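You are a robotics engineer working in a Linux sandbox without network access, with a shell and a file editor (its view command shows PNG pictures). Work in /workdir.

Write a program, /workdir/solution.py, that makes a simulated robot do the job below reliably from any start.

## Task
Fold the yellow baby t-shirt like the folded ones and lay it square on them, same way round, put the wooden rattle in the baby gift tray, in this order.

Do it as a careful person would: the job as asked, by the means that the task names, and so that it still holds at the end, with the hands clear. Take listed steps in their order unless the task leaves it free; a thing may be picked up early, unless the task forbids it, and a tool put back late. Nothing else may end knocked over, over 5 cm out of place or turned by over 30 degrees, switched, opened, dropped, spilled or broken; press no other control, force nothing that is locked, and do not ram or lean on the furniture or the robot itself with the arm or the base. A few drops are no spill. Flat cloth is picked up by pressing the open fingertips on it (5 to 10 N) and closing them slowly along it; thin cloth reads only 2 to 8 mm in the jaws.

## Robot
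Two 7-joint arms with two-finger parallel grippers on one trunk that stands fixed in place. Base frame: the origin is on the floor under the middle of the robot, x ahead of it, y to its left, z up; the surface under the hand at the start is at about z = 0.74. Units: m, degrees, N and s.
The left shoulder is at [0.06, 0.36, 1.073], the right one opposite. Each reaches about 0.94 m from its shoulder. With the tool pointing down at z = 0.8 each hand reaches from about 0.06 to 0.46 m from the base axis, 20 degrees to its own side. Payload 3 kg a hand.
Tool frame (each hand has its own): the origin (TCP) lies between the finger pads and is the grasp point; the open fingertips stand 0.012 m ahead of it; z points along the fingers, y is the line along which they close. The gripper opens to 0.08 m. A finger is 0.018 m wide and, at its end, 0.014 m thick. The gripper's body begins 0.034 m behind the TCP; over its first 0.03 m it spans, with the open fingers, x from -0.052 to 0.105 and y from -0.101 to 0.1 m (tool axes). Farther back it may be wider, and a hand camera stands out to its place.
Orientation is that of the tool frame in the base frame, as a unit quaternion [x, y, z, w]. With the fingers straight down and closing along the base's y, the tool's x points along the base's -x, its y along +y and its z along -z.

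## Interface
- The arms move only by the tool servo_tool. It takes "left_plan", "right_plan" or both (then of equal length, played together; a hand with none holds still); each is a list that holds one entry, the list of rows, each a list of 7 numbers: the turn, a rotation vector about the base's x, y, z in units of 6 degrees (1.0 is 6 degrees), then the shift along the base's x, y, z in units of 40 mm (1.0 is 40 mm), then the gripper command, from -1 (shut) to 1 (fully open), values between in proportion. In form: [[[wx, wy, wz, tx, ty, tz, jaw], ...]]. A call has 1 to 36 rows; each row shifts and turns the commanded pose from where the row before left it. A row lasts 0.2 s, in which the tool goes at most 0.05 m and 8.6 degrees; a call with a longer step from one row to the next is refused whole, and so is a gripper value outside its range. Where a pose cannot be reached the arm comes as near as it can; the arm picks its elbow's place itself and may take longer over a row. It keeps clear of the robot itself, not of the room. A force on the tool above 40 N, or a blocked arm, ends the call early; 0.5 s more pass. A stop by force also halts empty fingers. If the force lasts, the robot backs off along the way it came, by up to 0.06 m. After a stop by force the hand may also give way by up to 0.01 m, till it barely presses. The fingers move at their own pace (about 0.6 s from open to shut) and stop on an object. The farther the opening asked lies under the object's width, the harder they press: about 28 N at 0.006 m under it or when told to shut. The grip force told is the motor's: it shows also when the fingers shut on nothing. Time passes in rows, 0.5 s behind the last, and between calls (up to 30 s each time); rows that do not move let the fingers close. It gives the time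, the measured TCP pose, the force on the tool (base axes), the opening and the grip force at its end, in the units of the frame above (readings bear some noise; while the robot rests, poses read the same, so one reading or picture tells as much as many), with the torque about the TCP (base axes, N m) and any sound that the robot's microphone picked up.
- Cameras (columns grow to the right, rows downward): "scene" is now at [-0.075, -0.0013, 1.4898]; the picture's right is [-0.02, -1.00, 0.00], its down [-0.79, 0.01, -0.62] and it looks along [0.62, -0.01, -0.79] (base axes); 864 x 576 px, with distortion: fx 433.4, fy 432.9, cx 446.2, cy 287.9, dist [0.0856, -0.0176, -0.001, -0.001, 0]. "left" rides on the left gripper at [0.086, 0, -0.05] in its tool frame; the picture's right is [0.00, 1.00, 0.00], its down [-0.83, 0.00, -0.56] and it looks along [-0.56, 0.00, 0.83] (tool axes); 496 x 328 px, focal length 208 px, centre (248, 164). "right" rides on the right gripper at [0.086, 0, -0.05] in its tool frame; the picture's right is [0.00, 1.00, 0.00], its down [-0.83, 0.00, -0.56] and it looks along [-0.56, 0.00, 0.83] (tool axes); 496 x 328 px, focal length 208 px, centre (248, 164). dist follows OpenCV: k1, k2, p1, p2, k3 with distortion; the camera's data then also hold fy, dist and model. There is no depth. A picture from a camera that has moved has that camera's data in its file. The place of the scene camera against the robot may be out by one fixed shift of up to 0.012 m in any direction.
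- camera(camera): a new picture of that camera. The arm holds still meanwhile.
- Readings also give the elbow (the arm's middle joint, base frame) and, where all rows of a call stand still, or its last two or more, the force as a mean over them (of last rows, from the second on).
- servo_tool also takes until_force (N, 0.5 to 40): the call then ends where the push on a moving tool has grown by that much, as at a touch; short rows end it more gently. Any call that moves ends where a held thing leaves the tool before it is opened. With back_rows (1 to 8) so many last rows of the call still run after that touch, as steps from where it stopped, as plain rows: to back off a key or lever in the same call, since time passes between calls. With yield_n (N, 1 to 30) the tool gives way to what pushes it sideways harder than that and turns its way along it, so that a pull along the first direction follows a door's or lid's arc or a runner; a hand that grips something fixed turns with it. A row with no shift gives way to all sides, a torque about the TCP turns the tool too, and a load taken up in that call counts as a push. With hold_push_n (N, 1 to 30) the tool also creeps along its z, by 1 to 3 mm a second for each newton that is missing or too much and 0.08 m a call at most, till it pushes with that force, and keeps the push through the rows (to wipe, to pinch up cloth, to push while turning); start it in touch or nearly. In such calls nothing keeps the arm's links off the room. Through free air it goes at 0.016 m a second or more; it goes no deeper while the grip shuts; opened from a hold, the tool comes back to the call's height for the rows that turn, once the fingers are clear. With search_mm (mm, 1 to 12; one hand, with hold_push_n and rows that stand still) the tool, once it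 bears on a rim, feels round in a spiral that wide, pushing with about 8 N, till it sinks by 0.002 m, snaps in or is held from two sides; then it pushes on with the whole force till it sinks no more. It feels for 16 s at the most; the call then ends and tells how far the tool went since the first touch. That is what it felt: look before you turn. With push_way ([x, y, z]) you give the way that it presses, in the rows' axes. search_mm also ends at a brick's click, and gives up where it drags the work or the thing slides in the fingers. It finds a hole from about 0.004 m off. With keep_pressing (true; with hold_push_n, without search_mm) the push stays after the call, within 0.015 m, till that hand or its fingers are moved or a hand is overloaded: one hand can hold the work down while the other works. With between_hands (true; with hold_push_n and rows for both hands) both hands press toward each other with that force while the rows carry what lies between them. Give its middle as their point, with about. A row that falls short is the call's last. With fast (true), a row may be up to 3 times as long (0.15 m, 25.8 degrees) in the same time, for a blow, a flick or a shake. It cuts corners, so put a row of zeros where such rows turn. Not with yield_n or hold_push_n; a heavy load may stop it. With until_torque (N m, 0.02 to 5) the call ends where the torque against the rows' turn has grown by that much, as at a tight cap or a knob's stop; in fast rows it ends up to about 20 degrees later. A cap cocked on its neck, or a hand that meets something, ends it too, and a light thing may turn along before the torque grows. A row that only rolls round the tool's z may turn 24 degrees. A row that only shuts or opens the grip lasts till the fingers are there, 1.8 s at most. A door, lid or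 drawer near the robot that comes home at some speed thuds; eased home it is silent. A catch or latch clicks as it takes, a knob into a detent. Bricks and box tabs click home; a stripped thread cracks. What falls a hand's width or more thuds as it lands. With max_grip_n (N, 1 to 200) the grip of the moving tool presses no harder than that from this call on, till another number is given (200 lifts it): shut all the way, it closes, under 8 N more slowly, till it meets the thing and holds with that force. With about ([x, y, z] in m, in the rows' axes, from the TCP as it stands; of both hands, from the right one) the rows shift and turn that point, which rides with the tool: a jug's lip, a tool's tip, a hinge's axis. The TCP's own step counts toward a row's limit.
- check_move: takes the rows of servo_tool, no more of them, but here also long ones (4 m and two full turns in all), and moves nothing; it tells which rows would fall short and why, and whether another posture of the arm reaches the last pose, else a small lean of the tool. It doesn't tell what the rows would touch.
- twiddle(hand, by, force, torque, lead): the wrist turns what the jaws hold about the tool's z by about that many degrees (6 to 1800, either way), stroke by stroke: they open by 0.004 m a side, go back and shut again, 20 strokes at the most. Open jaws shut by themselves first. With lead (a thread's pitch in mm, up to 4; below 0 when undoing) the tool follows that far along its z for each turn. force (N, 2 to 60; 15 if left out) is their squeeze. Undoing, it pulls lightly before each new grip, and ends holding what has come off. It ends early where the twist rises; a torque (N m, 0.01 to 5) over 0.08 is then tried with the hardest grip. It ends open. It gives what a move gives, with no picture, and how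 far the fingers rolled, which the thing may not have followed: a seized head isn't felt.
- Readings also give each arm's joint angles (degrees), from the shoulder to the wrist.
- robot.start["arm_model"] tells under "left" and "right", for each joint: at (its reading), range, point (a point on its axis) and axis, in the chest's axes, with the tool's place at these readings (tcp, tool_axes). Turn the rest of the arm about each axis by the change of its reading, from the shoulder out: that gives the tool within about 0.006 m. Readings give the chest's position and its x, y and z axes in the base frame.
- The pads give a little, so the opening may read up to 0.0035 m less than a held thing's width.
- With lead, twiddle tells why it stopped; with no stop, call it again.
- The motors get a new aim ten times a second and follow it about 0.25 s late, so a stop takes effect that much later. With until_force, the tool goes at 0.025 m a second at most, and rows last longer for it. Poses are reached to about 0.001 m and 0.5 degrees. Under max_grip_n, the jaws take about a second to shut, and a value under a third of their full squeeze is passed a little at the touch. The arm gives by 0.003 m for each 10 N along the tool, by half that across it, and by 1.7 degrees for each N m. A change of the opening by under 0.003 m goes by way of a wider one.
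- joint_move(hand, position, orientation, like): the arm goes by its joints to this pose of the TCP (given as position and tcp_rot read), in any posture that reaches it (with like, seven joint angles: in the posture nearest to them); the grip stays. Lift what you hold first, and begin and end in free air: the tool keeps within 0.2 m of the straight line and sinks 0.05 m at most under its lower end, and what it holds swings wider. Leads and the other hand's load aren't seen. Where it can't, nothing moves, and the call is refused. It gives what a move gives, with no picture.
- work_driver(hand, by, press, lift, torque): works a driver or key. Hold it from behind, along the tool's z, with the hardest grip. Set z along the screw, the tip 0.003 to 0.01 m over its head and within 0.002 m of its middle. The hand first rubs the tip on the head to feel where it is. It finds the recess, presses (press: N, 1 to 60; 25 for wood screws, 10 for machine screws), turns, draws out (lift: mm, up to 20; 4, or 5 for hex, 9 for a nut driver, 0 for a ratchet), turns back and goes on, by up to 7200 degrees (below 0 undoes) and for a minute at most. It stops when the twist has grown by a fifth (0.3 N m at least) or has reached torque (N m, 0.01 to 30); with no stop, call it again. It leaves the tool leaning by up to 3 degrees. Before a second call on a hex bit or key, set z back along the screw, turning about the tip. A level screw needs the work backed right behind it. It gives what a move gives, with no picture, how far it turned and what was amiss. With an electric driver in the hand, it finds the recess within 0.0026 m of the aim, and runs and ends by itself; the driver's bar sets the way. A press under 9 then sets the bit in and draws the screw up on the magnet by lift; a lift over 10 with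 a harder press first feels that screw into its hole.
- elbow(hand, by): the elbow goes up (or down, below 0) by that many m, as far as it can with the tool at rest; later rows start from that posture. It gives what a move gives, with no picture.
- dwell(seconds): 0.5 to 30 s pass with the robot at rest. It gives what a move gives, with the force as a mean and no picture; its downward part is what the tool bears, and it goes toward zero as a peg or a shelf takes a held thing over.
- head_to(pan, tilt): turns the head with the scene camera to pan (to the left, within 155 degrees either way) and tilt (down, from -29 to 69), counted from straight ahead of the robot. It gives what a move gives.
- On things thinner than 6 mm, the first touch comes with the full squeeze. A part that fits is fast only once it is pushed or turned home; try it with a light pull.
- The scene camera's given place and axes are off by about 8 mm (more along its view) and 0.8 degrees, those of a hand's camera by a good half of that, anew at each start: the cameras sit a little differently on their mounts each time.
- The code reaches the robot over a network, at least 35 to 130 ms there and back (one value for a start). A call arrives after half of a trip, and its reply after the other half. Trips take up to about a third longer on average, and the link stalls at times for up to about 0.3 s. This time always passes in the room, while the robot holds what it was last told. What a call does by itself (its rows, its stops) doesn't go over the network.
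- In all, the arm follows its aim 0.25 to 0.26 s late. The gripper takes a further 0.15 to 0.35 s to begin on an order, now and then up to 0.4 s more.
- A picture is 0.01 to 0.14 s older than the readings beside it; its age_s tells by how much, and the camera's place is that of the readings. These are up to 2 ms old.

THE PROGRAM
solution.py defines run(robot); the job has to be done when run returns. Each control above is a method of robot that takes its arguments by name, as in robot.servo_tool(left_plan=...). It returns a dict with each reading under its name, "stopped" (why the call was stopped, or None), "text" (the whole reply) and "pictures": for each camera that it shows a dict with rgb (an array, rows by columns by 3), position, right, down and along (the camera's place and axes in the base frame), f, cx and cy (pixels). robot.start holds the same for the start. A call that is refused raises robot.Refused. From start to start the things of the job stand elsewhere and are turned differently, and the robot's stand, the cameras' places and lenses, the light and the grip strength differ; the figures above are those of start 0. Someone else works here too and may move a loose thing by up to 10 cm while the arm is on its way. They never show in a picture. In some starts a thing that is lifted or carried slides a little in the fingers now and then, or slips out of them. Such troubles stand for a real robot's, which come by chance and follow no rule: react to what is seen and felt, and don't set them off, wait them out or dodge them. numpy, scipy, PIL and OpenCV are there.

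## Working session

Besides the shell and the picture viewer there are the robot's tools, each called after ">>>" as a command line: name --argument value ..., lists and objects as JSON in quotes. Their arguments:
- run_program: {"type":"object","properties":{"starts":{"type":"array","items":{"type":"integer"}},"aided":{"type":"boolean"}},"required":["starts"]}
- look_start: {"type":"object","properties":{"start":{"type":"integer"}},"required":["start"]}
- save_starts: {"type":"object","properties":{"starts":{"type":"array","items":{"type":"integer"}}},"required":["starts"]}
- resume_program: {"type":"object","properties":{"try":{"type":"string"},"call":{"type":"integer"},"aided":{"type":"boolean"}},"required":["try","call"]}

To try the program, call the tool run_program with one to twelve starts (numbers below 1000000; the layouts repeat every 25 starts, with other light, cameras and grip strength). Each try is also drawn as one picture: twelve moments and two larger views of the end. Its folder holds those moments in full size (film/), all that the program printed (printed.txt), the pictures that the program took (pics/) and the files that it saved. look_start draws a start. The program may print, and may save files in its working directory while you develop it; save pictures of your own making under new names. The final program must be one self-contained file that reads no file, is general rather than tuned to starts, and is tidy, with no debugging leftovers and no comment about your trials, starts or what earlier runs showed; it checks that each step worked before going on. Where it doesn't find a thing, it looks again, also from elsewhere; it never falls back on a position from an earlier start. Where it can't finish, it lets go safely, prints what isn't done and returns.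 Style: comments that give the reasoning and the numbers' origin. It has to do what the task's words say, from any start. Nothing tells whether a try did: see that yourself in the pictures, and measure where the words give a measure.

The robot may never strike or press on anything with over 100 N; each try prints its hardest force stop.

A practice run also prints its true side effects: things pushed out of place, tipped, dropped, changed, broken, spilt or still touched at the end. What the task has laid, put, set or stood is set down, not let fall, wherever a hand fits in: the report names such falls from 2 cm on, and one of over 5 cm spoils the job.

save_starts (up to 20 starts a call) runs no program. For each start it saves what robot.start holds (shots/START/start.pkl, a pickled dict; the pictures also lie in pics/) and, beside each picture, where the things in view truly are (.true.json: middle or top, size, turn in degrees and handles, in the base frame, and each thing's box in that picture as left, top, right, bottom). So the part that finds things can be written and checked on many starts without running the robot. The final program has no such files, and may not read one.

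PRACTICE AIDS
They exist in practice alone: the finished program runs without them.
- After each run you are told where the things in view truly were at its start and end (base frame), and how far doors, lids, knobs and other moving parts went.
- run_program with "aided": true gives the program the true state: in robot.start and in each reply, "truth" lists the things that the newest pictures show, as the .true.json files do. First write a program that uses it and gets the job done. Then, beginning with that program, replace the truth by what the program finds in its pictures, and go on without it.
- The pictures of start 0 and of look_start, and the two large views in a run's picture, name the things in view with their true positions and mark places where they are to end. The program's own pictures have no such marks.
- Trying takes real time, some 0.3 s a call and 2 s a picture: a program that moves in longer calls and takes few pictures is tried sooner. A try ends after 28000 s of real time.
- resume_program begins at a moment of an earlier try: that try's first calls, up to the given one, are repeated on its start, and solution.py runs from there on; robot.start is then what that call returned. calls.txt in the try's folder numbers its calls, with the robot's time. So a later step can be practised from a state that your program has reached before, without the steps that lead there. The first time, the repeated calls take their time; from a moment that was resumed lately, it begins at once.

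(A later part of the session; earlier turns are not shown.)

>>> run_program --starts '[613,614,615,616,617,618,619,620,621,622,623,624]'

```text
start 613: the program ran to its end; ended at 285 s after 141 calls; force stops 0; side effects: none; picture: runs/056_start613/film.png
truly, at the start (base frame, m): yellow baby t-shirt middle [0.447, -0.153, 0.761], its own corners (two of the hem, then the upper outer ends) [[0.37, -0.218, 0.742], [0.423, -0.214, 0.761], [0.522, -0.251, 0.743], [0.429, -0.055, 0.741]], the middle of its top edge [0.526, -0.2, 0.748], 27% lying open; wooden rattle middle [0.737, 0.194, 0.76], turned -93.0 degrees; tray top [0.424, 0.102, 0.745], turned -92.0 degrees; long lavender rose middle [0.646, 0.318, 0.754], turned 180.0 degrees; folded baby t-shirt middle [0.479, 0.098, 0.775], turned -92.0 degrees; folded baby t-shirt middle [0.479, 0.097, 0.755], turned -93.0 degrees; long lavender rose middle [0.646, 0.407, 0.754], turned 180.0 degrees; short lavender rose middle [0.524, 0.362, 0.754], turned 0.0 degrees; baby gift tray middle [0.424, 0.102, 0.751], turned -92.0 degrees; short lavender rose middle [0.524, 0.452, 0.754], turned 0.0 degrees; long divider middle [0.7, -0.569, 0.768], turned 0.0 degrees; short lavender rose middle [0.525, 0.512, 0.754], turned 0.0 degrees; handle peg middle [0.515, -0.581, 0.771], turned -90.0 degrees; short divider middle [0.625, -0.605, 0.768], turned 0.0 degrees; divider stand middle [0.7, -0.605, 0.749], turned 0.0 degrees; peg block middle [0.515, -0.605, 0.757], turned -90.0 degrees
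truly, at the end (base frame, m): yellow baby t-shirt middle [0.476, 0.098, 0.799], its own corners (two of the hem, then the upper outer ends) [[0.538, 0.144, 0.791], [0.541, 0.047, 0.799], [0.523, 0.124, 0.801], [0.518, 0.061, 0.793]], the middle of its top edge [0.566, 0.089, 0.786], 28% lying open; wooden rattle middle [0.301, 0.101, 0.765], turned -91.0 degrees; tray top [0.424, 0.102, 0.745], turned -92.0 degrees; handle peg middle [0.515, -0.581, 0.771], turned -90.0 degrees; handle peg middle [0.515, -0.629, 0.771], turned -90.0 degrees; eight-sided vase middle [0.5, 0.69, 0.84], turned -68.0 degrees; long lavender rose middle [0.646, 0.407, 0.754], turned 180.0 degrees; peg block middle [0.515, -0.605, 0.757], turned -90.0 degrees; short lavender rose middle [0.525, 0.512, 0.754], turned 0.0 degrees; short lavender rose middle [0.524, 0.452, 0.754], turned 0.0 degrees; short divider middle [0.625, -0.605, 0.768], turned 0.0 degrees; short lavender rose middle [0.525, 0.572, 0.754], turned 0.0 degrees; long lavender rose middle [0.646, 0.318, 0.754], turned 180.0 degrees; stem grid middle [0.342, 0.69, 0.774], turned -68.0 degrees; short lavender rose middle [0.524, 0.362, 0.754], turned 0.0 degrees; long divider middle [0.7, -0.569, 0.768], turned 0.0 degrees

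start 614: the program ran to its end; ended at 320 s after 147 calls; force stops 0; side effects: none; picture: runs/056_start614/film.png
truly, at the start (base frame, m): yellow baby t-shirt middle [0.444, -0.172, 0.761], its own corners (two of the hem, then the upper outer ends) [[0.381, -0.25, 0.742], [0.431, -0.236, 0.761], [0.536, -0.254, 0.743], [0.408, -0.079, 0.741]], the middle of its top edge [0.53, -0.203, 0.748], 26% lying open; wooden rattle middle [0.758, 0.138, 0.76], turned -142.0 degrees; tray top [0.468, 0.117, 0.745], turned -91.0 degrees; long lavender rose middle [0.696, 0.318, 0.754], turned 180.0 degrees; folded baby t-shirt middle [0.523, 0.115, 0.775], turned -90.0 degrees; folded baby t-shirt middle [0.523, 0.114, 0.755], turned -91.0 degrees; short lavender rose middle [0.574, 0.362, 0.754], turned 0.0 degrees; long lavender rose middle [0.696, 0.407, 0.754], turned 180.0 degrees; baby gift tray middle [0.468, 0.117, 0.751], turned -91.0 degrees; short lavender rose middle [0.574, 0.452, 0.754], turned 0.0 degrees; short lavender rose middle [0.575, 0.512, 0.754], turned 0.0 degrees; short lavender rose middle [0.575, 0.572, 0.754], turned 0.0 degrees
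truly, at the end (base frame, m): yellow baby t-shirt middle [0.516, 0.111, 0.801], its own corners (two of the hem, then the upper outer ends) [[0.592, 0.131, 0.796], [0.571, 0.084, 0.801], [0.555, 0.157, 0.807], [0.557, 0.065, 0.805]], the middle of its top edge [0.61, 0.106, 0.786], 27% lying open; wooden rattle middle [0.343, 0.126, 0.765], turned 90.0 degrees; tray top [0.468, 0.117, 0.745], turned -91.0 degrees; handle peg middle [0.565, -0.581, 0.771], turned -90.0 degrees; eight-sided vase middle [0.55, 0.69, 0.84], turned -68.0 degrees; handle peg middle [0.565, -0.629, 0.771], turned -90.0 degrees; long lavender rose middle [0.696, 0.407, 0.754], turned 180.0 degrees; peg block middle [0.565, -0.605, 0.757], turned -90.0 degrees; stem grid middle [0.392, 0.69, 0.774], turned -68.0 degrees; long lavender rose middle [0.696, 0.318, 0.754], turned 180.0 degrees; short lavender rose middle [0.575, 0.512, 0.754], turned 0.0 degrees; short lavender rose middle [0.574, 0.452, 0.754], turned 0.0 degrees; short lavender rose middle [0.575, 0.572, 0.754], turned 0.0 degrees; short divider middle [0.675, -0.605, 0.768], turned 0.0 degrees; short lavender rose middle [0.574, 0.362, 0.754], turned 0.0 degrees; long divider middle [0.75, -0.569, 0.768], turned 0.0 degrees

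start 615: the program ran to its end; ended at 287 s after 137 calls; force stops 0; side effects: none; picture: runs/056_start615/film.png
truly, at the start (base frame, m): yellow baby t-shirt middle [0.456, -0.089, 0.761], its own corners (two of the hem, then the upper outer ends) [[0.391, -0.165, 0.742], [0.442, -0.153, 0.761], [0.545, -0.173, 0.743], [0.423, 0.005, 0.741]], the middle of its top edge [0.541, -0.122, 0.748], 27% lying open; wooden rattle middle [0.736, 0.202, 0.76], turned 148.0 degrees; tray top [0.473, 0.196, 0.745], turned -81.0 degrees; folded baby t-shirt middle [0.528, 0.203, 0.775], turned -80.0 degrees; folded baby t-shirt middle [0.529, 0.209, 0.755], turned -81.0 degrees; long lavender rose middle [0.646, 0.418, 0.754], turned 180.0 degrees; baby gift tray middle [0.473, 0.196, 0.751], turned -81.0 degrees; short lavender rose middle [0.524, 0.462, 0.754], turned 0.0 degrees; handle peg middle [0.515, -0.481, 0.771], turned -90.0 degrees; long lavender rose middle [0.646, 0.507, 0.754], turned 180.0 degrees; peg block middle [0.515, -0.505, 0.757], turned -90.0 degrees; short lavender rose middle [0.525, 0.552, 0.754], turned 0.0 degrees; handle peg middle [0.515, -0.529, 0.771], turned -90.0 degrees; short divider middle [0.625, -0.505, 0.768], turned 0.0 degrees; long divider middle [0.7, -0.469, 0.768], turned 0.0 degrees
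truly, at the end (base frame, m): yellow baby t-shirt middle [0.524, 0.207, 0.799], its own corners (two of the hem, then the upper outer ends) [[0.584, 0.261, 0.79], [0.598, 0.153, 0.794], [0.55, 0.258, 0.814], [0.57, 0.171, 0.794]], the middle of its top edge [0.617, 0.227, 0.787], 28% lying open; wooden rattle middle [0.347, 0.183, 0.765], turned 99.0 degrees; tray top [0.473, 0.196, 0.745], turned -81.0 degrees; handle peg middle [0.515, -0.481, 0.771], turned -90.0 degrees; handle peg middle [0.515, -0.529, 0.771], turned -90.0 degrees; long lavender rose middle [0.646, 0.507, 0.754], turned 180.0 degrees; peg block middle [0.515, -0.505, 0.757], turned -90.0 degrees; long lavender rose middle [0.646, 0.418, 0.754], turned 180.0 degrees; short divider middle [0.625, -0.505, 0.768], turned 0.0 degrees; short lavender rose middle [0.524, 0.462, 0.754], turned 0.0 degrees; short lavender rose middle [0.525, 0.552, 0.754], turned 0.0 degrees; short lavender rose middle [0.525, 0.612, 0.754], turned 0.0 degrees; eight-sided vase middle [0.5, 0.79, 0.84], turned -68.0 degrees; long divider middle [0.7, -0.469, 0.768], turned 0.0 degrees; short divider middle [0.7, -0.541, 0.768], turned 0.0 degrees; short lavender rose middle [0.525, 0.672, 0.754], turned 0.0 degrees

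start 616: the program ran to its end; ended at 291 s after 137 calls; force stops 0; side effects: none; picture: runs/056_start616/film.png
truly, at the start (base frame, m): yellow baby t-shirt middle [0.478, -0.202, 0.761], its own corners (two of the hem, then the upper outer ends) [[0.406, -0.273, 0.742], [0.458, -0.265, 0.761], [0.559, -0.294, 0.743], [0.453, -0.106, 0.741]], the middle of its top edge [0.56, -0.243, 0.748], 27% lying open; wooden rattle middle [0.83, -0.115, 0.76], turned -175.0 degrees; tray top [0.52, 0.071, 0.745], turned -88.0 degrees; folded baby t-shirt middle [0.575, 0.071, 0.775], turned -88.0 degrees; folded baby t-shirt middle [0.577, 0.072, 0.755], turned -89.0 degrees; long lavender rose middle [0.696, 0.268, 0.754], turned 180.0 degrees; baby gift tray middle [0.52, 0.071, 0.751], turned -88.0 degrees; short lavender rose middle [0.574, 0.312, 0.754], turned 0.0 degrees; long lavender rose middle [0.696, 0.357, 0.754], turned 180.0 degrees; handle peg middle [0.565, -0.631, 0.771], turned -90.0 degrees; short lavender rose middle [0.574, 0.402, 0.754], turned 0.0 degrees; peg block middle [0.565, -0.655, 0.757], turned -90.0 degrees; handle peg middle [0.565, -0.679, 0.771], turned -90.0 degrees; short divider middle [0.675, -0.655, 0.768], turned 0.0 degrees; long divider middle [0.75, -0.619, 0.768], turned 0.0 degrees; short lavender rose middle [0.574, 0.462, 0.754], turned 0.0 degrees
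truly, at the end (base frame, m): yellow baby t-shirt middle [0.574, 0.068, 0.799], its own corners (two of the hem, then the upper outer ends) [[0.645, 0.115, 0.788], [0.646, 0.027, 0.795], [0.609, 0.105, 0.806], [0.613, 0.035, 0.801]], the middle of its top edge [0.664, 0.066, 0.786], 28% lying open; wooden rattle middle [0.394, 0.049, 0.765], turned -89.0 degrees; tray top [0.52, 0.071, 0.745], turned -88.0 degrees; eight-sided vase middle [0.55, 0.64, 0.84], turned -67.0 degrees; handle peg middle [0.565, -0.631, 0.771], turned -90.0 degrees; stem grid middle [0.392, 0.64, 0.774], turned -67.0 degrees; long lavender rose middle [0.696, 0.357, 0.754], turned 180.0 degrees; handle peg middle [0.565, -0.679, 0.771], turned -90.0 degrees; peg block middle [0.565, -0.655, 0.757], turned -90.0 degrees; short lavender rose middle [0.574, 0.522, 0.754], turned 0.0 degrees; short lavender rose middle [0.574, 0.462, 0.754], turned 0.0 degrees; short lavender rose middle [0.574, 0.402, 0.754], turned 0.0 degrees; long lavender rose middle [0.696, 0.268, 0.754], turned 180.0 degrees; short divider middle [0.675, -0.655, 0.768], turned 0.0 degrees; short lavender rose middle [0.574, 0.312, 0.754], turned 0.0 degrees; long divider middle [0.75, -0.619, 0.768], turned 0.0 degrees

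start 617: the program ran to its end; ended at 304 s after 150 calls; force stops 0; side effects: none; picture: runs/056_start617/film.png
truly, at the start (base frame, m): yellow baby t-shirt middle [0.44, -0.208, 0.761], its own corners (two of the hem, then the upper outer ends) [[0.404, -0.302, 0.742], [0.448, -0.273, 0.761], [0.553, -0.258, 0.743], [0.378, -0.13, 0.741]], the middle of its top edge [0.532, -0.212, 0.748], 27% lying open; wooden rattle middle [0.796, 0.118, 0.76], turned -77.0 degrees; tray top [0.451, 0.103, 0.745], turned -92.0 degrees; folded baby t-shirt middle [0.506, 0.099, 0.775], turned -92.0 degrees; folded baby t-shirt middle [0.506, 0.097, 0.755], turned -93.0 degrees; long lavender rose middle [0.646, 0.318, 0.754], turned 180.0 degrees; baby gift tray middle [0.451, 0.103, 0.751], turned -92.0 degrees; short lavender rose middle [0.524, 0.362, 0.754], turned 0.0 degrees; long lavender rose middle [0.646, 0.407, 0.754], turned 180.0 degrees; short lavender rose middle [0.524, 0.452, 0.754], turned 0.0 degrees
truly, at the end (base frame, m): yellow baby t-shirt middle [0.495, 0.096, 0.8], its own corners (two of the hem, then the upper outer ends) [[0.571, 0.129, 0.792], [0.546, 0.034, 0.799], [0.541, 0.116, 0.8], [0.529, 0.07, 0.794]], the middle of its top edge [0.588, 0.096, 0.787], 27% lying open; wooden rattle middle [0.327, 0.107, 0.765], turned -92.0 degrees; handle peg middle [0.515, -0.581, 0.771], turned -90.0 degrees; eight-sided vase middle [0.5, 0.69, 0.84], turned -68.0 degrees; handle peg middle [0.515, -0.629, 0.771], turned -90.0 degrees; long lavender rose middle [0.646, 0.407, 0.754], turned 180.0 degrees; peg block middle [0.515, -0.605, 0.757], turned -90.0 degrees; short lavender rose middle [0.525, 0.512, 0.754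], turned 0.0 degrees; short lavender rose middle [0.524, 0.452, 0.754], turned 0.0 degrees; short lavender rose middle [0.525, 0.572, 0.754], turned 0.0 degrees; short divider middle [0.625, -0.605, 0.768], turned 0.0 degrees; long lavender rose middle [0.646, 0.318, 0.754], turned 180.0 degrees; stem grid middle [0.342, 0.69, 0.774], turned -68.0 degrees; short lavender rose middle [0.524, 0.362, 0.754], turned 0.0 degrees; long divider middle [0.7, -0.569, 0.768], turned 0.0 degrees; short divider middle [0.7, -0.641, 0.768], turned 0.0 degrees

start 618: the program ran to its end; ended at 292 s after 137 calls; force stops 0; side effects: none; picture: runs/056_start618/film.png
truly, at the start (base frame, m): yellow baby t-shirt middle [0.426, -0.135, 0.761], its own corners (two of the hem, then the upper outer ends) [[0.343, -0.191, 0.742], [0.396, -0.193, 0.761], [0.49, -0.241, 0.743], [0.42, -0.036, 0.741]], the middle of its top edge [0.5, -0.19, 0.748], 27% lying open; wooden rattle middle [0.814, 0.113, 0.76], turned 22.0 degrees; tray top [0.445, 0.075, 0.745], turned -93.0 degrees; short lavender rose middle [0.524, 0.362, 0.754], turned 0.0 degrees; long lavender rose middle [0.646, 0.318, 0.754], turned 180.0 degrees; long lavender rose middle [0.646, 0.407, 0.754], turned 180.0 degrees; folded baby t-shirt middle [0.499, 0.071, 0.775], turned -93.0 degrees; short lavender rose middle [0.524, 0.452, 0.754], turned 0.0 degrees; folded baby t-shirt middle [0.499, 0.068, 0.755], turned -94.0 degrees; baby gift tray middle [0.445, 0.075, 0.751], turned -93.0 degrees; short lavender rose middle [0.525, 0.512, 0.754], turned 0.0 degrees; handle peg middle [0.515, -0.581, 0.771], turned -90.0 degrees; short lavender rose middle [0.525, 0.572, 0.754], turned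 0.0 degrees; peg block middle [0.515, -0.605, 0.757], turned -90.0 degrees; handle peg middle [0.515, -0.629, 0.771], turned -90.0 degrees; short divider middle [0.625, -0.605, 0.768], turned 0.0 degrees
truly, at the end (base frame, m): yellow baby t-shirt middle [0.498, 0.069, 0.798], its own corners (two of the hem, then the upper outer ends) [[0.572, 0.122, 0.79], [0.567, 0.004, 0.79], [0.542, 0.103, 0.8], [0.533, 0.025, 0.796]], the middle of its top edge [0.586, 0.047, 0.786], 29% lying open; wooden rattle middle [0.318, 0.08, 0.765], turned -93.0 degrees; tray top [0.445, 0.075, 0.745], turned -93.0 degrees; handle peg middle [0.515, -0.581, 0.771], turned -90.0 degrees; handle peg middle [0.515, -0.629, 0.771], turned -90.0 degrees; eight-sided vase middle [0.5, 0.69, 0.84], turned -68.0 degrees; long lavender rose middle [0.646, 0.407, 0.754], turned 180.0 degrees; peg block middle [0.515, -0.605, 0.757], turned -90.0 degrees; short lavender rose middle [0.525, 0.512, 0.754], turned 0.0 degrees; short lavender rose middle [0.524, 0.452, 0.754], turned 0.0 degrees; short lavender rose middle [0.525, 0.572, 0.754], turned 0.0 degrees; short divider middle [0.625, -0.605, 0.768], turned 0.0 degrees; long lavender rose middle [0.646, 0.318, 0.754], turned 180.0 degrees; stem grid middle [0.342, 0.69, 0.774], turned -68.0 degrees; short lavender rose middle [0.524, 0.362, 0.754], turned 0.0 degrees; long divider middle [0.7, -0.569, 0.768], turned 0.0 degrees

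start 619: the program ran to its end; ended at 317 s after 152 calls; force stops 0; side effects: none; picture: runs/056_start619/film.png
truly, at the start (base frame, m): yellow baby t-shirt middle [0.584, -0.189, 0.761], its own corners (two of the hem, then the upper outer ends) [[0.522, -0.268, 0.742], [0.573, -0.253, 0.761], [0.677, -0.269, 0.743], [0.547, -0.096, 0.741]], the middle of its top edge [0.671, -0.218, 0.748], 26% lying open; wooden rattle middle [0.814, 0.085, 0.76], turned -175.0 degrees; tray top [0.504, 0.13, 0.745], turned -103.0 degrees; folded baby t-shirt middle [0.557, 0.116, 0.775], turned -103.0 degrees; folded baby t-shirt middle [0.556, 0.108, 0.755], turned -104.0 degrees; baby gift tray middle [0.504, 0.13, 0.751], turned -103.0 degrees; long lavender rose middle [0.696, 0.318, 0.754], turned 180.0 degrees; short lavender rose middle [0.574, 0.362, 0.754], turned 0.0 degrees; long lavender rose middle [0.696, 0.407, 0.754], turned 180.0 degrees; short lavender rose middle [0.574, 0.452, 0.754], turned 0.0 degrees
truly, at the end (base frame, m): yellow baby t-shirt middle [0.555, 0.119, 0.801], its own corners (two of the hem, then the upper outer ends) [[0.636, 0.144, 0.793], [0.602, 0.059, 0.794], [0.598, 0.158, 0.813], [0.584, 0.07, 0.81]], the middle of its top edge [0.64, 0.092, 0.786], 27% lying open; wooden rattle middle [0.382, 0.168, 0.765], turned 77.0 degrees; tray top [0.504, 0.13, 0.745], turned -103.0 degrees; handle peg middle [0.565, -0.581, 0.771], turned -90.0 degrees; eight-sided vase middle [0.55, 0.69, 0.84], turned -68.0 degrees; long lavender rose middle [0.696, 0.407, 0.754], turned 180.0 degrees; handle peg middle [0.565, -0.629, 0.771], turned -90.0 degrees; peg block middle [0.565, -0.605, 0.757], turned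 -90.0 degrees; stem grid middle [0.392, 0.69, 0.774], turned -68.0 degrees; long lavender rose middle [0.696, 0.318, 0.754], turned 180.0 degrees; short lavender rose middle [0.575, 0.512, 0.754], turned 0.0 degrees; short lavender rose middle [0.574, 0.452, 0.754], turned 0.0 degrees; short lavender rose middle [0.575, 0.572, 0.754], turned 0.0 degrees; short divider middle [0.675, -0.605, 0.768], turned 0.0 degrees; short lavender rose middle [0.574, 0.362, 0.754], turned 0.0 degrees; long divider middle [0.75, -0.569, 0.768], turned 0.0 degrees

start 620: the program ran to its end; ended at 278 s after 137 calls; force stops 0; side effects: none; picture: runs/056_start620/film.png
truly, at the start (base frame, m): yellow baby t-shirt middle [0.532, -0.138, 0.761], its own corners (two of the hem, then the upper outer ends) [[0.458, -0.207, 0.742], [0.511, -0.2, 0.761], [0.611, -0.232, 0.743], [0.509, -0.041, 0.741]], the middle of its top edge [0.613, -0.181, 0.748], 27% lying open; wooden rattle middle [0.744, 0.18, 0.76], turned 142.0 degrees; tray top [0.484, 0.183, 0.745], turned -89.0 degrees; long lavender rose middle [0.646, 0.368, 0.754], turned 180.0 degrees; folded baby t-shirt middle [0.538, 0.182, 0.775], turned -89.0 degrees; short lavender rose middle [0.524, 0.412, 0.754], turned 0.0 degrees; folded baby t-shirt middle [0.539, 0.182, 0.755], turned -90.0 degrees; long lavender rose middle [0.646, 0.457, 0.754], turned 180.0 degrees; baby gift tray middle [0.484, 0.183, 0.751], turned -89.0 degrees; short lavender rose middle [0.524, 0.502, 0.754], turned 0.0 degrees; short lavender rose middle [0.524, 0.562, 0.754], turned 0.0 degrees; handle peg middle [0.515, -0.531, 0.771], turned -90.0 degrees; long divider middle [0.7, -0.519, 0.768], turned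 0.0 degrees; short lavender rose middle [0.524, 0.622, 0.754], turned 0.0 degrees
truly, at the end (base frame, m): yellow baby t-shirt middle [0.536, 0.18, 0.8], its own corners (two of the hem, then the upper outer ends) [[0.592, 0.208, 0.79], [0.59, 0.136, 0.792], [0.584, 0.221, 0.808], [0.585, 0.146, 0.803]], the middle of its top edge [0.63, 0.167, 0.782], 28% lying open; wooden rattle middle [0.359, 0.186, 0.765], turned 90.0 degrees; tray top [0.484, 0.183, 0.745], turned -89.0 degrees; handle peg middle [0.515, -0.531, 0.771], turned -90.0 degrees; handle peg middle [0.515, -0.579, 0.771], turned -90.0 degrees; long lavender rose middle [0.646, 0.457, 0.754], turned 180.0 degrees; peg block middle [0.515, -0.555, 0.757], turned -90.0 degrees; long lavender rose middle [0.646, 0.368, 0.754], turned 180.0 degrees; short divider middle [0.625, -0.555, 0.768], turned 0.0 degrees; short lavender rose middle [0.524, 0.502, 0.754], turned 0.0 degrees; eight-sided vase middle [0.5, 0.74, 0.84], turned -67.0 degrees; short lavender rose middle [0.524, 0.562, 0.754], turned 0.0 degrees; short lavender rose middle [0.524, 0.412, 0.754], turned 0.0 degrees; short lavender rose middle [0.524, 0.622, 0.754], turned 0.0 degrees; long divider middle [0.7, -0.519, 0.768], turned 0.0 degrees; short divider middle [0.7, -0.591, 0.768], turned 0.0 degrees

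start 621: the program ran to its end; ended at 306 s after 146 calls; force stops 0; side effects: none; picture: runs/056_start621/film.png
truly, at the start (base frame, m): yellow baby t-shirt middle [0.435, -0.192, 0.761], its own corners (two of the hem, then the upper outer ends) [[0.378, -0.274, 0.742], [0.427, -0.257, 0.761], [0.532, -0.267, 0.743], [0.393, -0.101, 0.741]], the middle of its top edge [0.523, -0.217, 0.748], 27% lying open; wooden rattle middle [0.728, 0.015, 0.76], turned 70.0 degrees; tray top [0.475, 0.033, 0.745], turned -84.0 degrees; folded baby t-shirt middle [0.53, 0.037, 0.775], turned -84.0 degrees; baby gift tray middle [0.475, 0.033, 0.751], turned -84.0 degrees; folded baby t-shirt middle [0.532, 0.041, 0.755], turned -85.0 degrees; long lavender rose middle [0.646, 0.218, 0.754], turned 180.0 degrees; long lavender rose middle [0.646, 0.307, 0.754], turned 180.0 degrees; short lavender rose middle [0.524, 0.262, 0.754], turned 0.0 degrees
truly, at the end (base frame, m): yellow baby t-shirt middle [0.523, 0.036, 0.798], its own corners (two of the hem, then the upper outer ends) [[0.587, 0.114, 0.79], [0.602, -0.031, 0.788], [0.546, 0.056, 0.794], [0.562, 0.009, 0.79]], the middle of its top edge [0.614, 0.037, 0.788], 29% lying open; wooden rattle middle [0.352, 0.028, 0.765], turned 96.0 degrees; tray top [0.475, 0.033, 0.745], turned -84.0 degrees; eight-sided vase middle [0.5, 0.59, 0.84], turned -67.0 degrees; stem grid middle [0.342, 0.59, 0.774], turned -67.0 degrees; handle peg middle [0.515, -0.681, 0.771], turned -90.0 degrees; short lavender rose middle [0.524, 0.472, 0.754], turned 0.0 degrees; short lavender rose middle [0.524, 0.412, 0.754], turned 0.0 degrees; long lavender rose middle [0.646, 0.307, 0.754], turned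 180.0 degrees; handle peg middle [0.515, -0.729, 0.771], turned -90.0 degrees; peg block middle [0.515, -0.705, 0.757], turned -90.0 degrees; short lavender rose middle [0.524, 0.352, 0.754], turned 0.0 degrees; short divider middle [0.625, -0.705, 0.768], turned 0.0 degrees; bow collar middle [0.68, 0.59, 0.755], turned 90.0 degrees; long lavender rose middle [0.646, 0.218, 0.754], turned 180.0 degrees; short lavender rose middle [0.524, 0.262, 0.754], turned 0.0 degrees

start 622: the program ran to its end; ended at 290 s after 138 calls; force stops 0; side effects: none; picture: runs/056_start622/film.png
truly, at the start (base frame, m): yellow baby t-shirt middle [0.503, -0.175, 0.761], its own corners (two of the hem, then the upper outer ends) [[0.422, -0.233, 0.742], [0.474, -0.234, 0.761], [0.57, -0.279, 0.743], [0.495, -0.076, 0.741]], the middle of its top edge [0.578, -0.228, 0.748], 27% lying open; wooden rattle middle [0.733, 0.011, 0.76], turned 42.0 degrees; tray top [0.453, 0.135, 0.745], turned -78.0 degrees; folded baby t-shirt middle [0.507, 0.145, 0.775], turned -78.0 degrees; folded baby t-shirt middle [0.509, 0.151, 0.755], turned -79.0 degrees; baby gift tray middle [0.453, 0.135, 0.751], turned -78.0 degrees; long lavender rose middle [0.646, 0.318, 0.754], turned 180.0 degrees; short lavender rose middle [0.524, 0.362, 0.754], turned 0.0 degrees; long lavender rose middle [0.646, 0.407, 0.754], turned 180.0 degrees; handle peg middle [0.515, -0.581, 0.771], turned -90.0 degrees
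truly, at the end (base frame, m): yellow baby t-shirt middle [0.511, 0.145, 0.798], its own corners (two of the hem, then the upper outer ends) [[0.556, 0.227, 0.794], [0.586, 0.067, 0.791], [0.56, 0.174, 0.794], [0.56, 0.134, 0.8]], the middle of its top edge [0.602, 0.149, 0.776], 31% lying open; wooden rattle middle [0.33, 0.109, 0.765], turned -79.0 degrees; tray top [0.453, 0.135, 0.745], turned -78.0 degrees; handle peg middle [0.515, -0.581, 0.771], turned -90.0 degrees; eight-sided vase middle [0.5, 0.69, 0.84], turned -68.0 degrees; handle peg middle [0.515, -0.629, 0.771], turned -90.0 degrees; long lavender rose middle [0.646, 0.407, 0.754], turned 180.0 degrees; peg block middle [0.515, -0.605, 0.757], turned -90.0 degrees; short lavender rose middle [0.525, 0.512, 0.754], turned 0.0 degrees; short lavender rose middle [0.524, 0.452, 0.754], turned 0.0 degrees; short lavender rose middle [0.525, 0.572, 0.754], turned 0.0 degrees; long lavender rose middle [0.646, 0.318, 0.754], turned 180.0 degrees; short divider middle [0.625, -0.605, 0.768], turned 0.0 degrees; stem grid middle [0.342, 0.69, 0.774], turned -68.0 degrees; short lavender rose middle [0.524, 0.362, 0.754], turned 0.0 degrees; long divider middle [0.7, -0.569, 0.768], turned 0.0 degrees

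start 623: the program ran to its end; ended at 312 s after 152 calls; force stops 0; side effects: none; picture: runs/056_start623/film.png
truly, at the start (base frame, m): yellow baby t-shirt middle [0.581, -0.119, 0.761], its own corners (two of the hem, then the upper outer ends) [[0.535, -0.208, 0.742], [0.582, -0.185, 0.761], [0.687, -0.181, 0.743], [0.528, -0.035, 0.741]], the middle of its top edge [0.672, -0.133, 0.748], 26% lying open; wooden rattle middle [0.822, 0.124, 0.76], turned 143.0 degrees; tray top [0.526, 0.13, 0.745], turned -92.0 degrees; folded baby t-shirt middle [0.581, 0.127, 0.775], turned -91.0 degrees; folded baby t-shirt middle [0.581, 0.126, 0.755], turned -92.0 degrees; baby gift tray middle [0.526, 0.13, 0.751], turned -92.0 degrees; long lavender rose middle [0.696, 0.368, 0.754], turned 180.0 degrees; short lavender rose middle [0.574, 0.412, 0.754], turned 0.0 degrees; long lavender rose middle [0.696, 0.457, 0.754], turned 180.0 degrees; handle peg middle [0.565, -0.531, 0.771], turned -90.0 degrees; long divider middle [0.75, -0.519, 0.768], turned 0.0 degrees; short divider middle [0.675, -0.555, 0.768], turned 0.0 degrees; peg block middle [0.565, -0.555, 0.757], turned -90.0 degrees; handle peg middle [0.565, -0.579, 0.771], turned -90.0 degrees
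truly, at the end (base frame, m): yellow baby t-shirt middle [0.576, 0.126, 0.798], its own corners (two of the hem, then the upper outer ends) [[0.666, 0.173, 0.795], [0.652, 0.091, 0.794], [0.605, 0.162, 0.805], [0.602, 0.073, 0.795]], the middle of its top edge [0.663, 0.128, 0.79], 27% lying open; wooden rattle middle [0.402, 0.15, 0.765], turned 88.0 degrees; tray top [0.526, 0.13, 0.745], turned -92.0 degrees; handle peg middle [0.565, -0.531, 0.771], turned -90.0 degrees; handle peg middle [0.565, -0.579, 0.771], turned -90.0 degrees; long lavender rose middle [0.696, 0.457, 0.754], turned 180.0 degrees; peg block middle [0.565, -0.555, 0.757], turned -90.0 degrees; long lavender rose middle [0.696, 0.368, 0.754], turned 180.0 degrees; eight-sided vase middle [0.55, 0.74, 0.84], turned -68.0 degrees; short divider middle [0.675, -0.555, 0.768], turned 0.0 degrees; short lavender rose middle [0.574, 0.502, 0.754], turned 0.0 degrees; short lavender rose middle [0.575, 0.562, 0.754], turned 0.0 degrees; short lavender rose middle [0.574, 0.412, 0.754], turned 0.0 degrees; stem grid middle [0.392, 0.74, 0.774], turned -68.0 degrees; short lavender rose middle [0.575, 0.622, 0.754], turned 0.0 degrees; long divider middle [0.75, -0.519, 0.768], turned 0.0 degrees

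start 624: the program ran to its end; ended at 299 s after 142 calls; force stops 0; side effects: none; picture: runs/056_start624/film.png
truly, at the start (base frame, m): yellow baby t-shirt middle [0.48, -0.212, 0.761], its own corners (two of the hem, then the upper outer ends) [[0.421, -0.293, 0.742], [0.471, -0.277, 0.761], [0.576, -0.289, 0.743], [0.44, -0.121, 0.741]], the middle of its top edge [0.568, -0.239, 0.748], 27% lying open; wooden rattle middle [0.777, 0.203, 0.76], turned 113.0 degrees; tray top [0.495, 0.084, 0.745], turned -82.0 degrees; folded baby t-shirt middle [0.549, 0.091, 0.775], turned -81.0 degrees; long lavender rose middle [0.696, 0.318, 0.754], turned 180.0 degrees; folded baby t-shirt middle [0.551, 0.096, 0.755], turned -82.0 degrees; short lavender rose middle [0.574, 0.362, 0.754], turned 0.0 degrees; baby gift tray middle [0.495, 0.084, 0.751], turned -82.0 degrees; long lavender rose middle [0.696, 0.407, 0.754], turned 180.0 degrees; short lavender rose middle [0.574, 0.452, 0.754], turned 0.0 degrees; short lavender rose middle [0.575, 0.512, 0.754], turned 0.0 degrees
truly, at the end (base frame, m): yellow baby t-shirt middle [0.549, 0.086, 0.798], its own corners (two of the hem, then the upper outer ends) [[0.61, 0.144, 0.789], [0.624, 0.061, 0.796], [0.589, 0.112, 0.807], [0.597, 0.062, 0.799]], the middle of its top edge [0.639, 0.086, 0.785], 29% lying open; wooden rattle middle [0.369, 0.071, 0.765], turned 98.0 degrees; tray top [0.495, 0.084, 0.745], turned -82.0 degrees; handle peg middle [0.565, -0.581, 0.771], turned -90.0 degrees; eight-sided vase middle [0.55, 0.69, 0.84], turned -68.0 degrees; handle peg middle [0.565, -0.629, 0.771], turned -90.0 degrees; long lavender rose middle [0.696, 0.407, 0.754], turned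 180.0 degrees; peg block middle [0.565, -0.605, 0.757], turned -90.0 degrees; stem grid middle [0.392, 0.69, 0.774], turned -68.0 degrees; long lavender rose middle [0.696, 0.318, 0.754], turned 180.0 degrees; short lavender rose middle [0.575, 0.512, 0.754], turned 0.0 degrees; short lavender rose middle [0.574, 0.452, 0.754], turned 0.0 degrees; short lavender rose middle [0.575, 0.572, 0.754], turned 0.0 degrees; short divider middle [0.675, -0.605, 0.768], turned 0.0 degrees; short lavender rose middle [0.574, 0.362, 0.754], turned 0.0 degrees; long divider middle [0.75, -0.569, 0.768], turned 0.0 degrees
```

```bash
cd /workdir && cp -r src old/src_056 && cat runs/056_*/printed.txt; python3 m7.py 056
```

```text
056_start613 out 14 d[ 5 -2] a-1 size [187 177] cover 0.99 flower [-24   1]
056_start614 out 14 d[ 4 -3] a-2 size [191 154] cover 0.94 flower [-23  -1]
056_start615 out 23 d[8 6] a-3 size [190 179] cover 0.96 flower [-24  15]
056_start616 out 16 d[ 7 -6] a0 size [182 169] cover 0.94 flower [-22  -5]
056_start617 out 11 d[-1 -5] a-1 size [179 174] cover 0.96 flower [-33   4]
056_start618 out 21 d[ 6 -3] a-4 size [184 188] cover 0.98 flower [-23  -6]
056_start619 out 12 d[5 6] a0 size [179 160] cover 0.94 flower [-22   5]
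056_start620 out 18 d[ 6 -1] a-1 size [187 162] cover 0.97 flower [-17  -4]
056_start621 out 14 d[ 2 -2] a-4 size [179 185] cover 1.00 flower [-34   3]
056_start622 out 22 d[ 8 -1] a-6 size [184 194] cover 0.97 flower [-11  -3]
056_start623 out 9 d[ 4 -1] a0 size [178 166] cover 0.97 flower [-31   3]
056_start624 out 19 d[ 6 -7] a-3 size [183 173] cover 0.96 flower [-22  -3]
```

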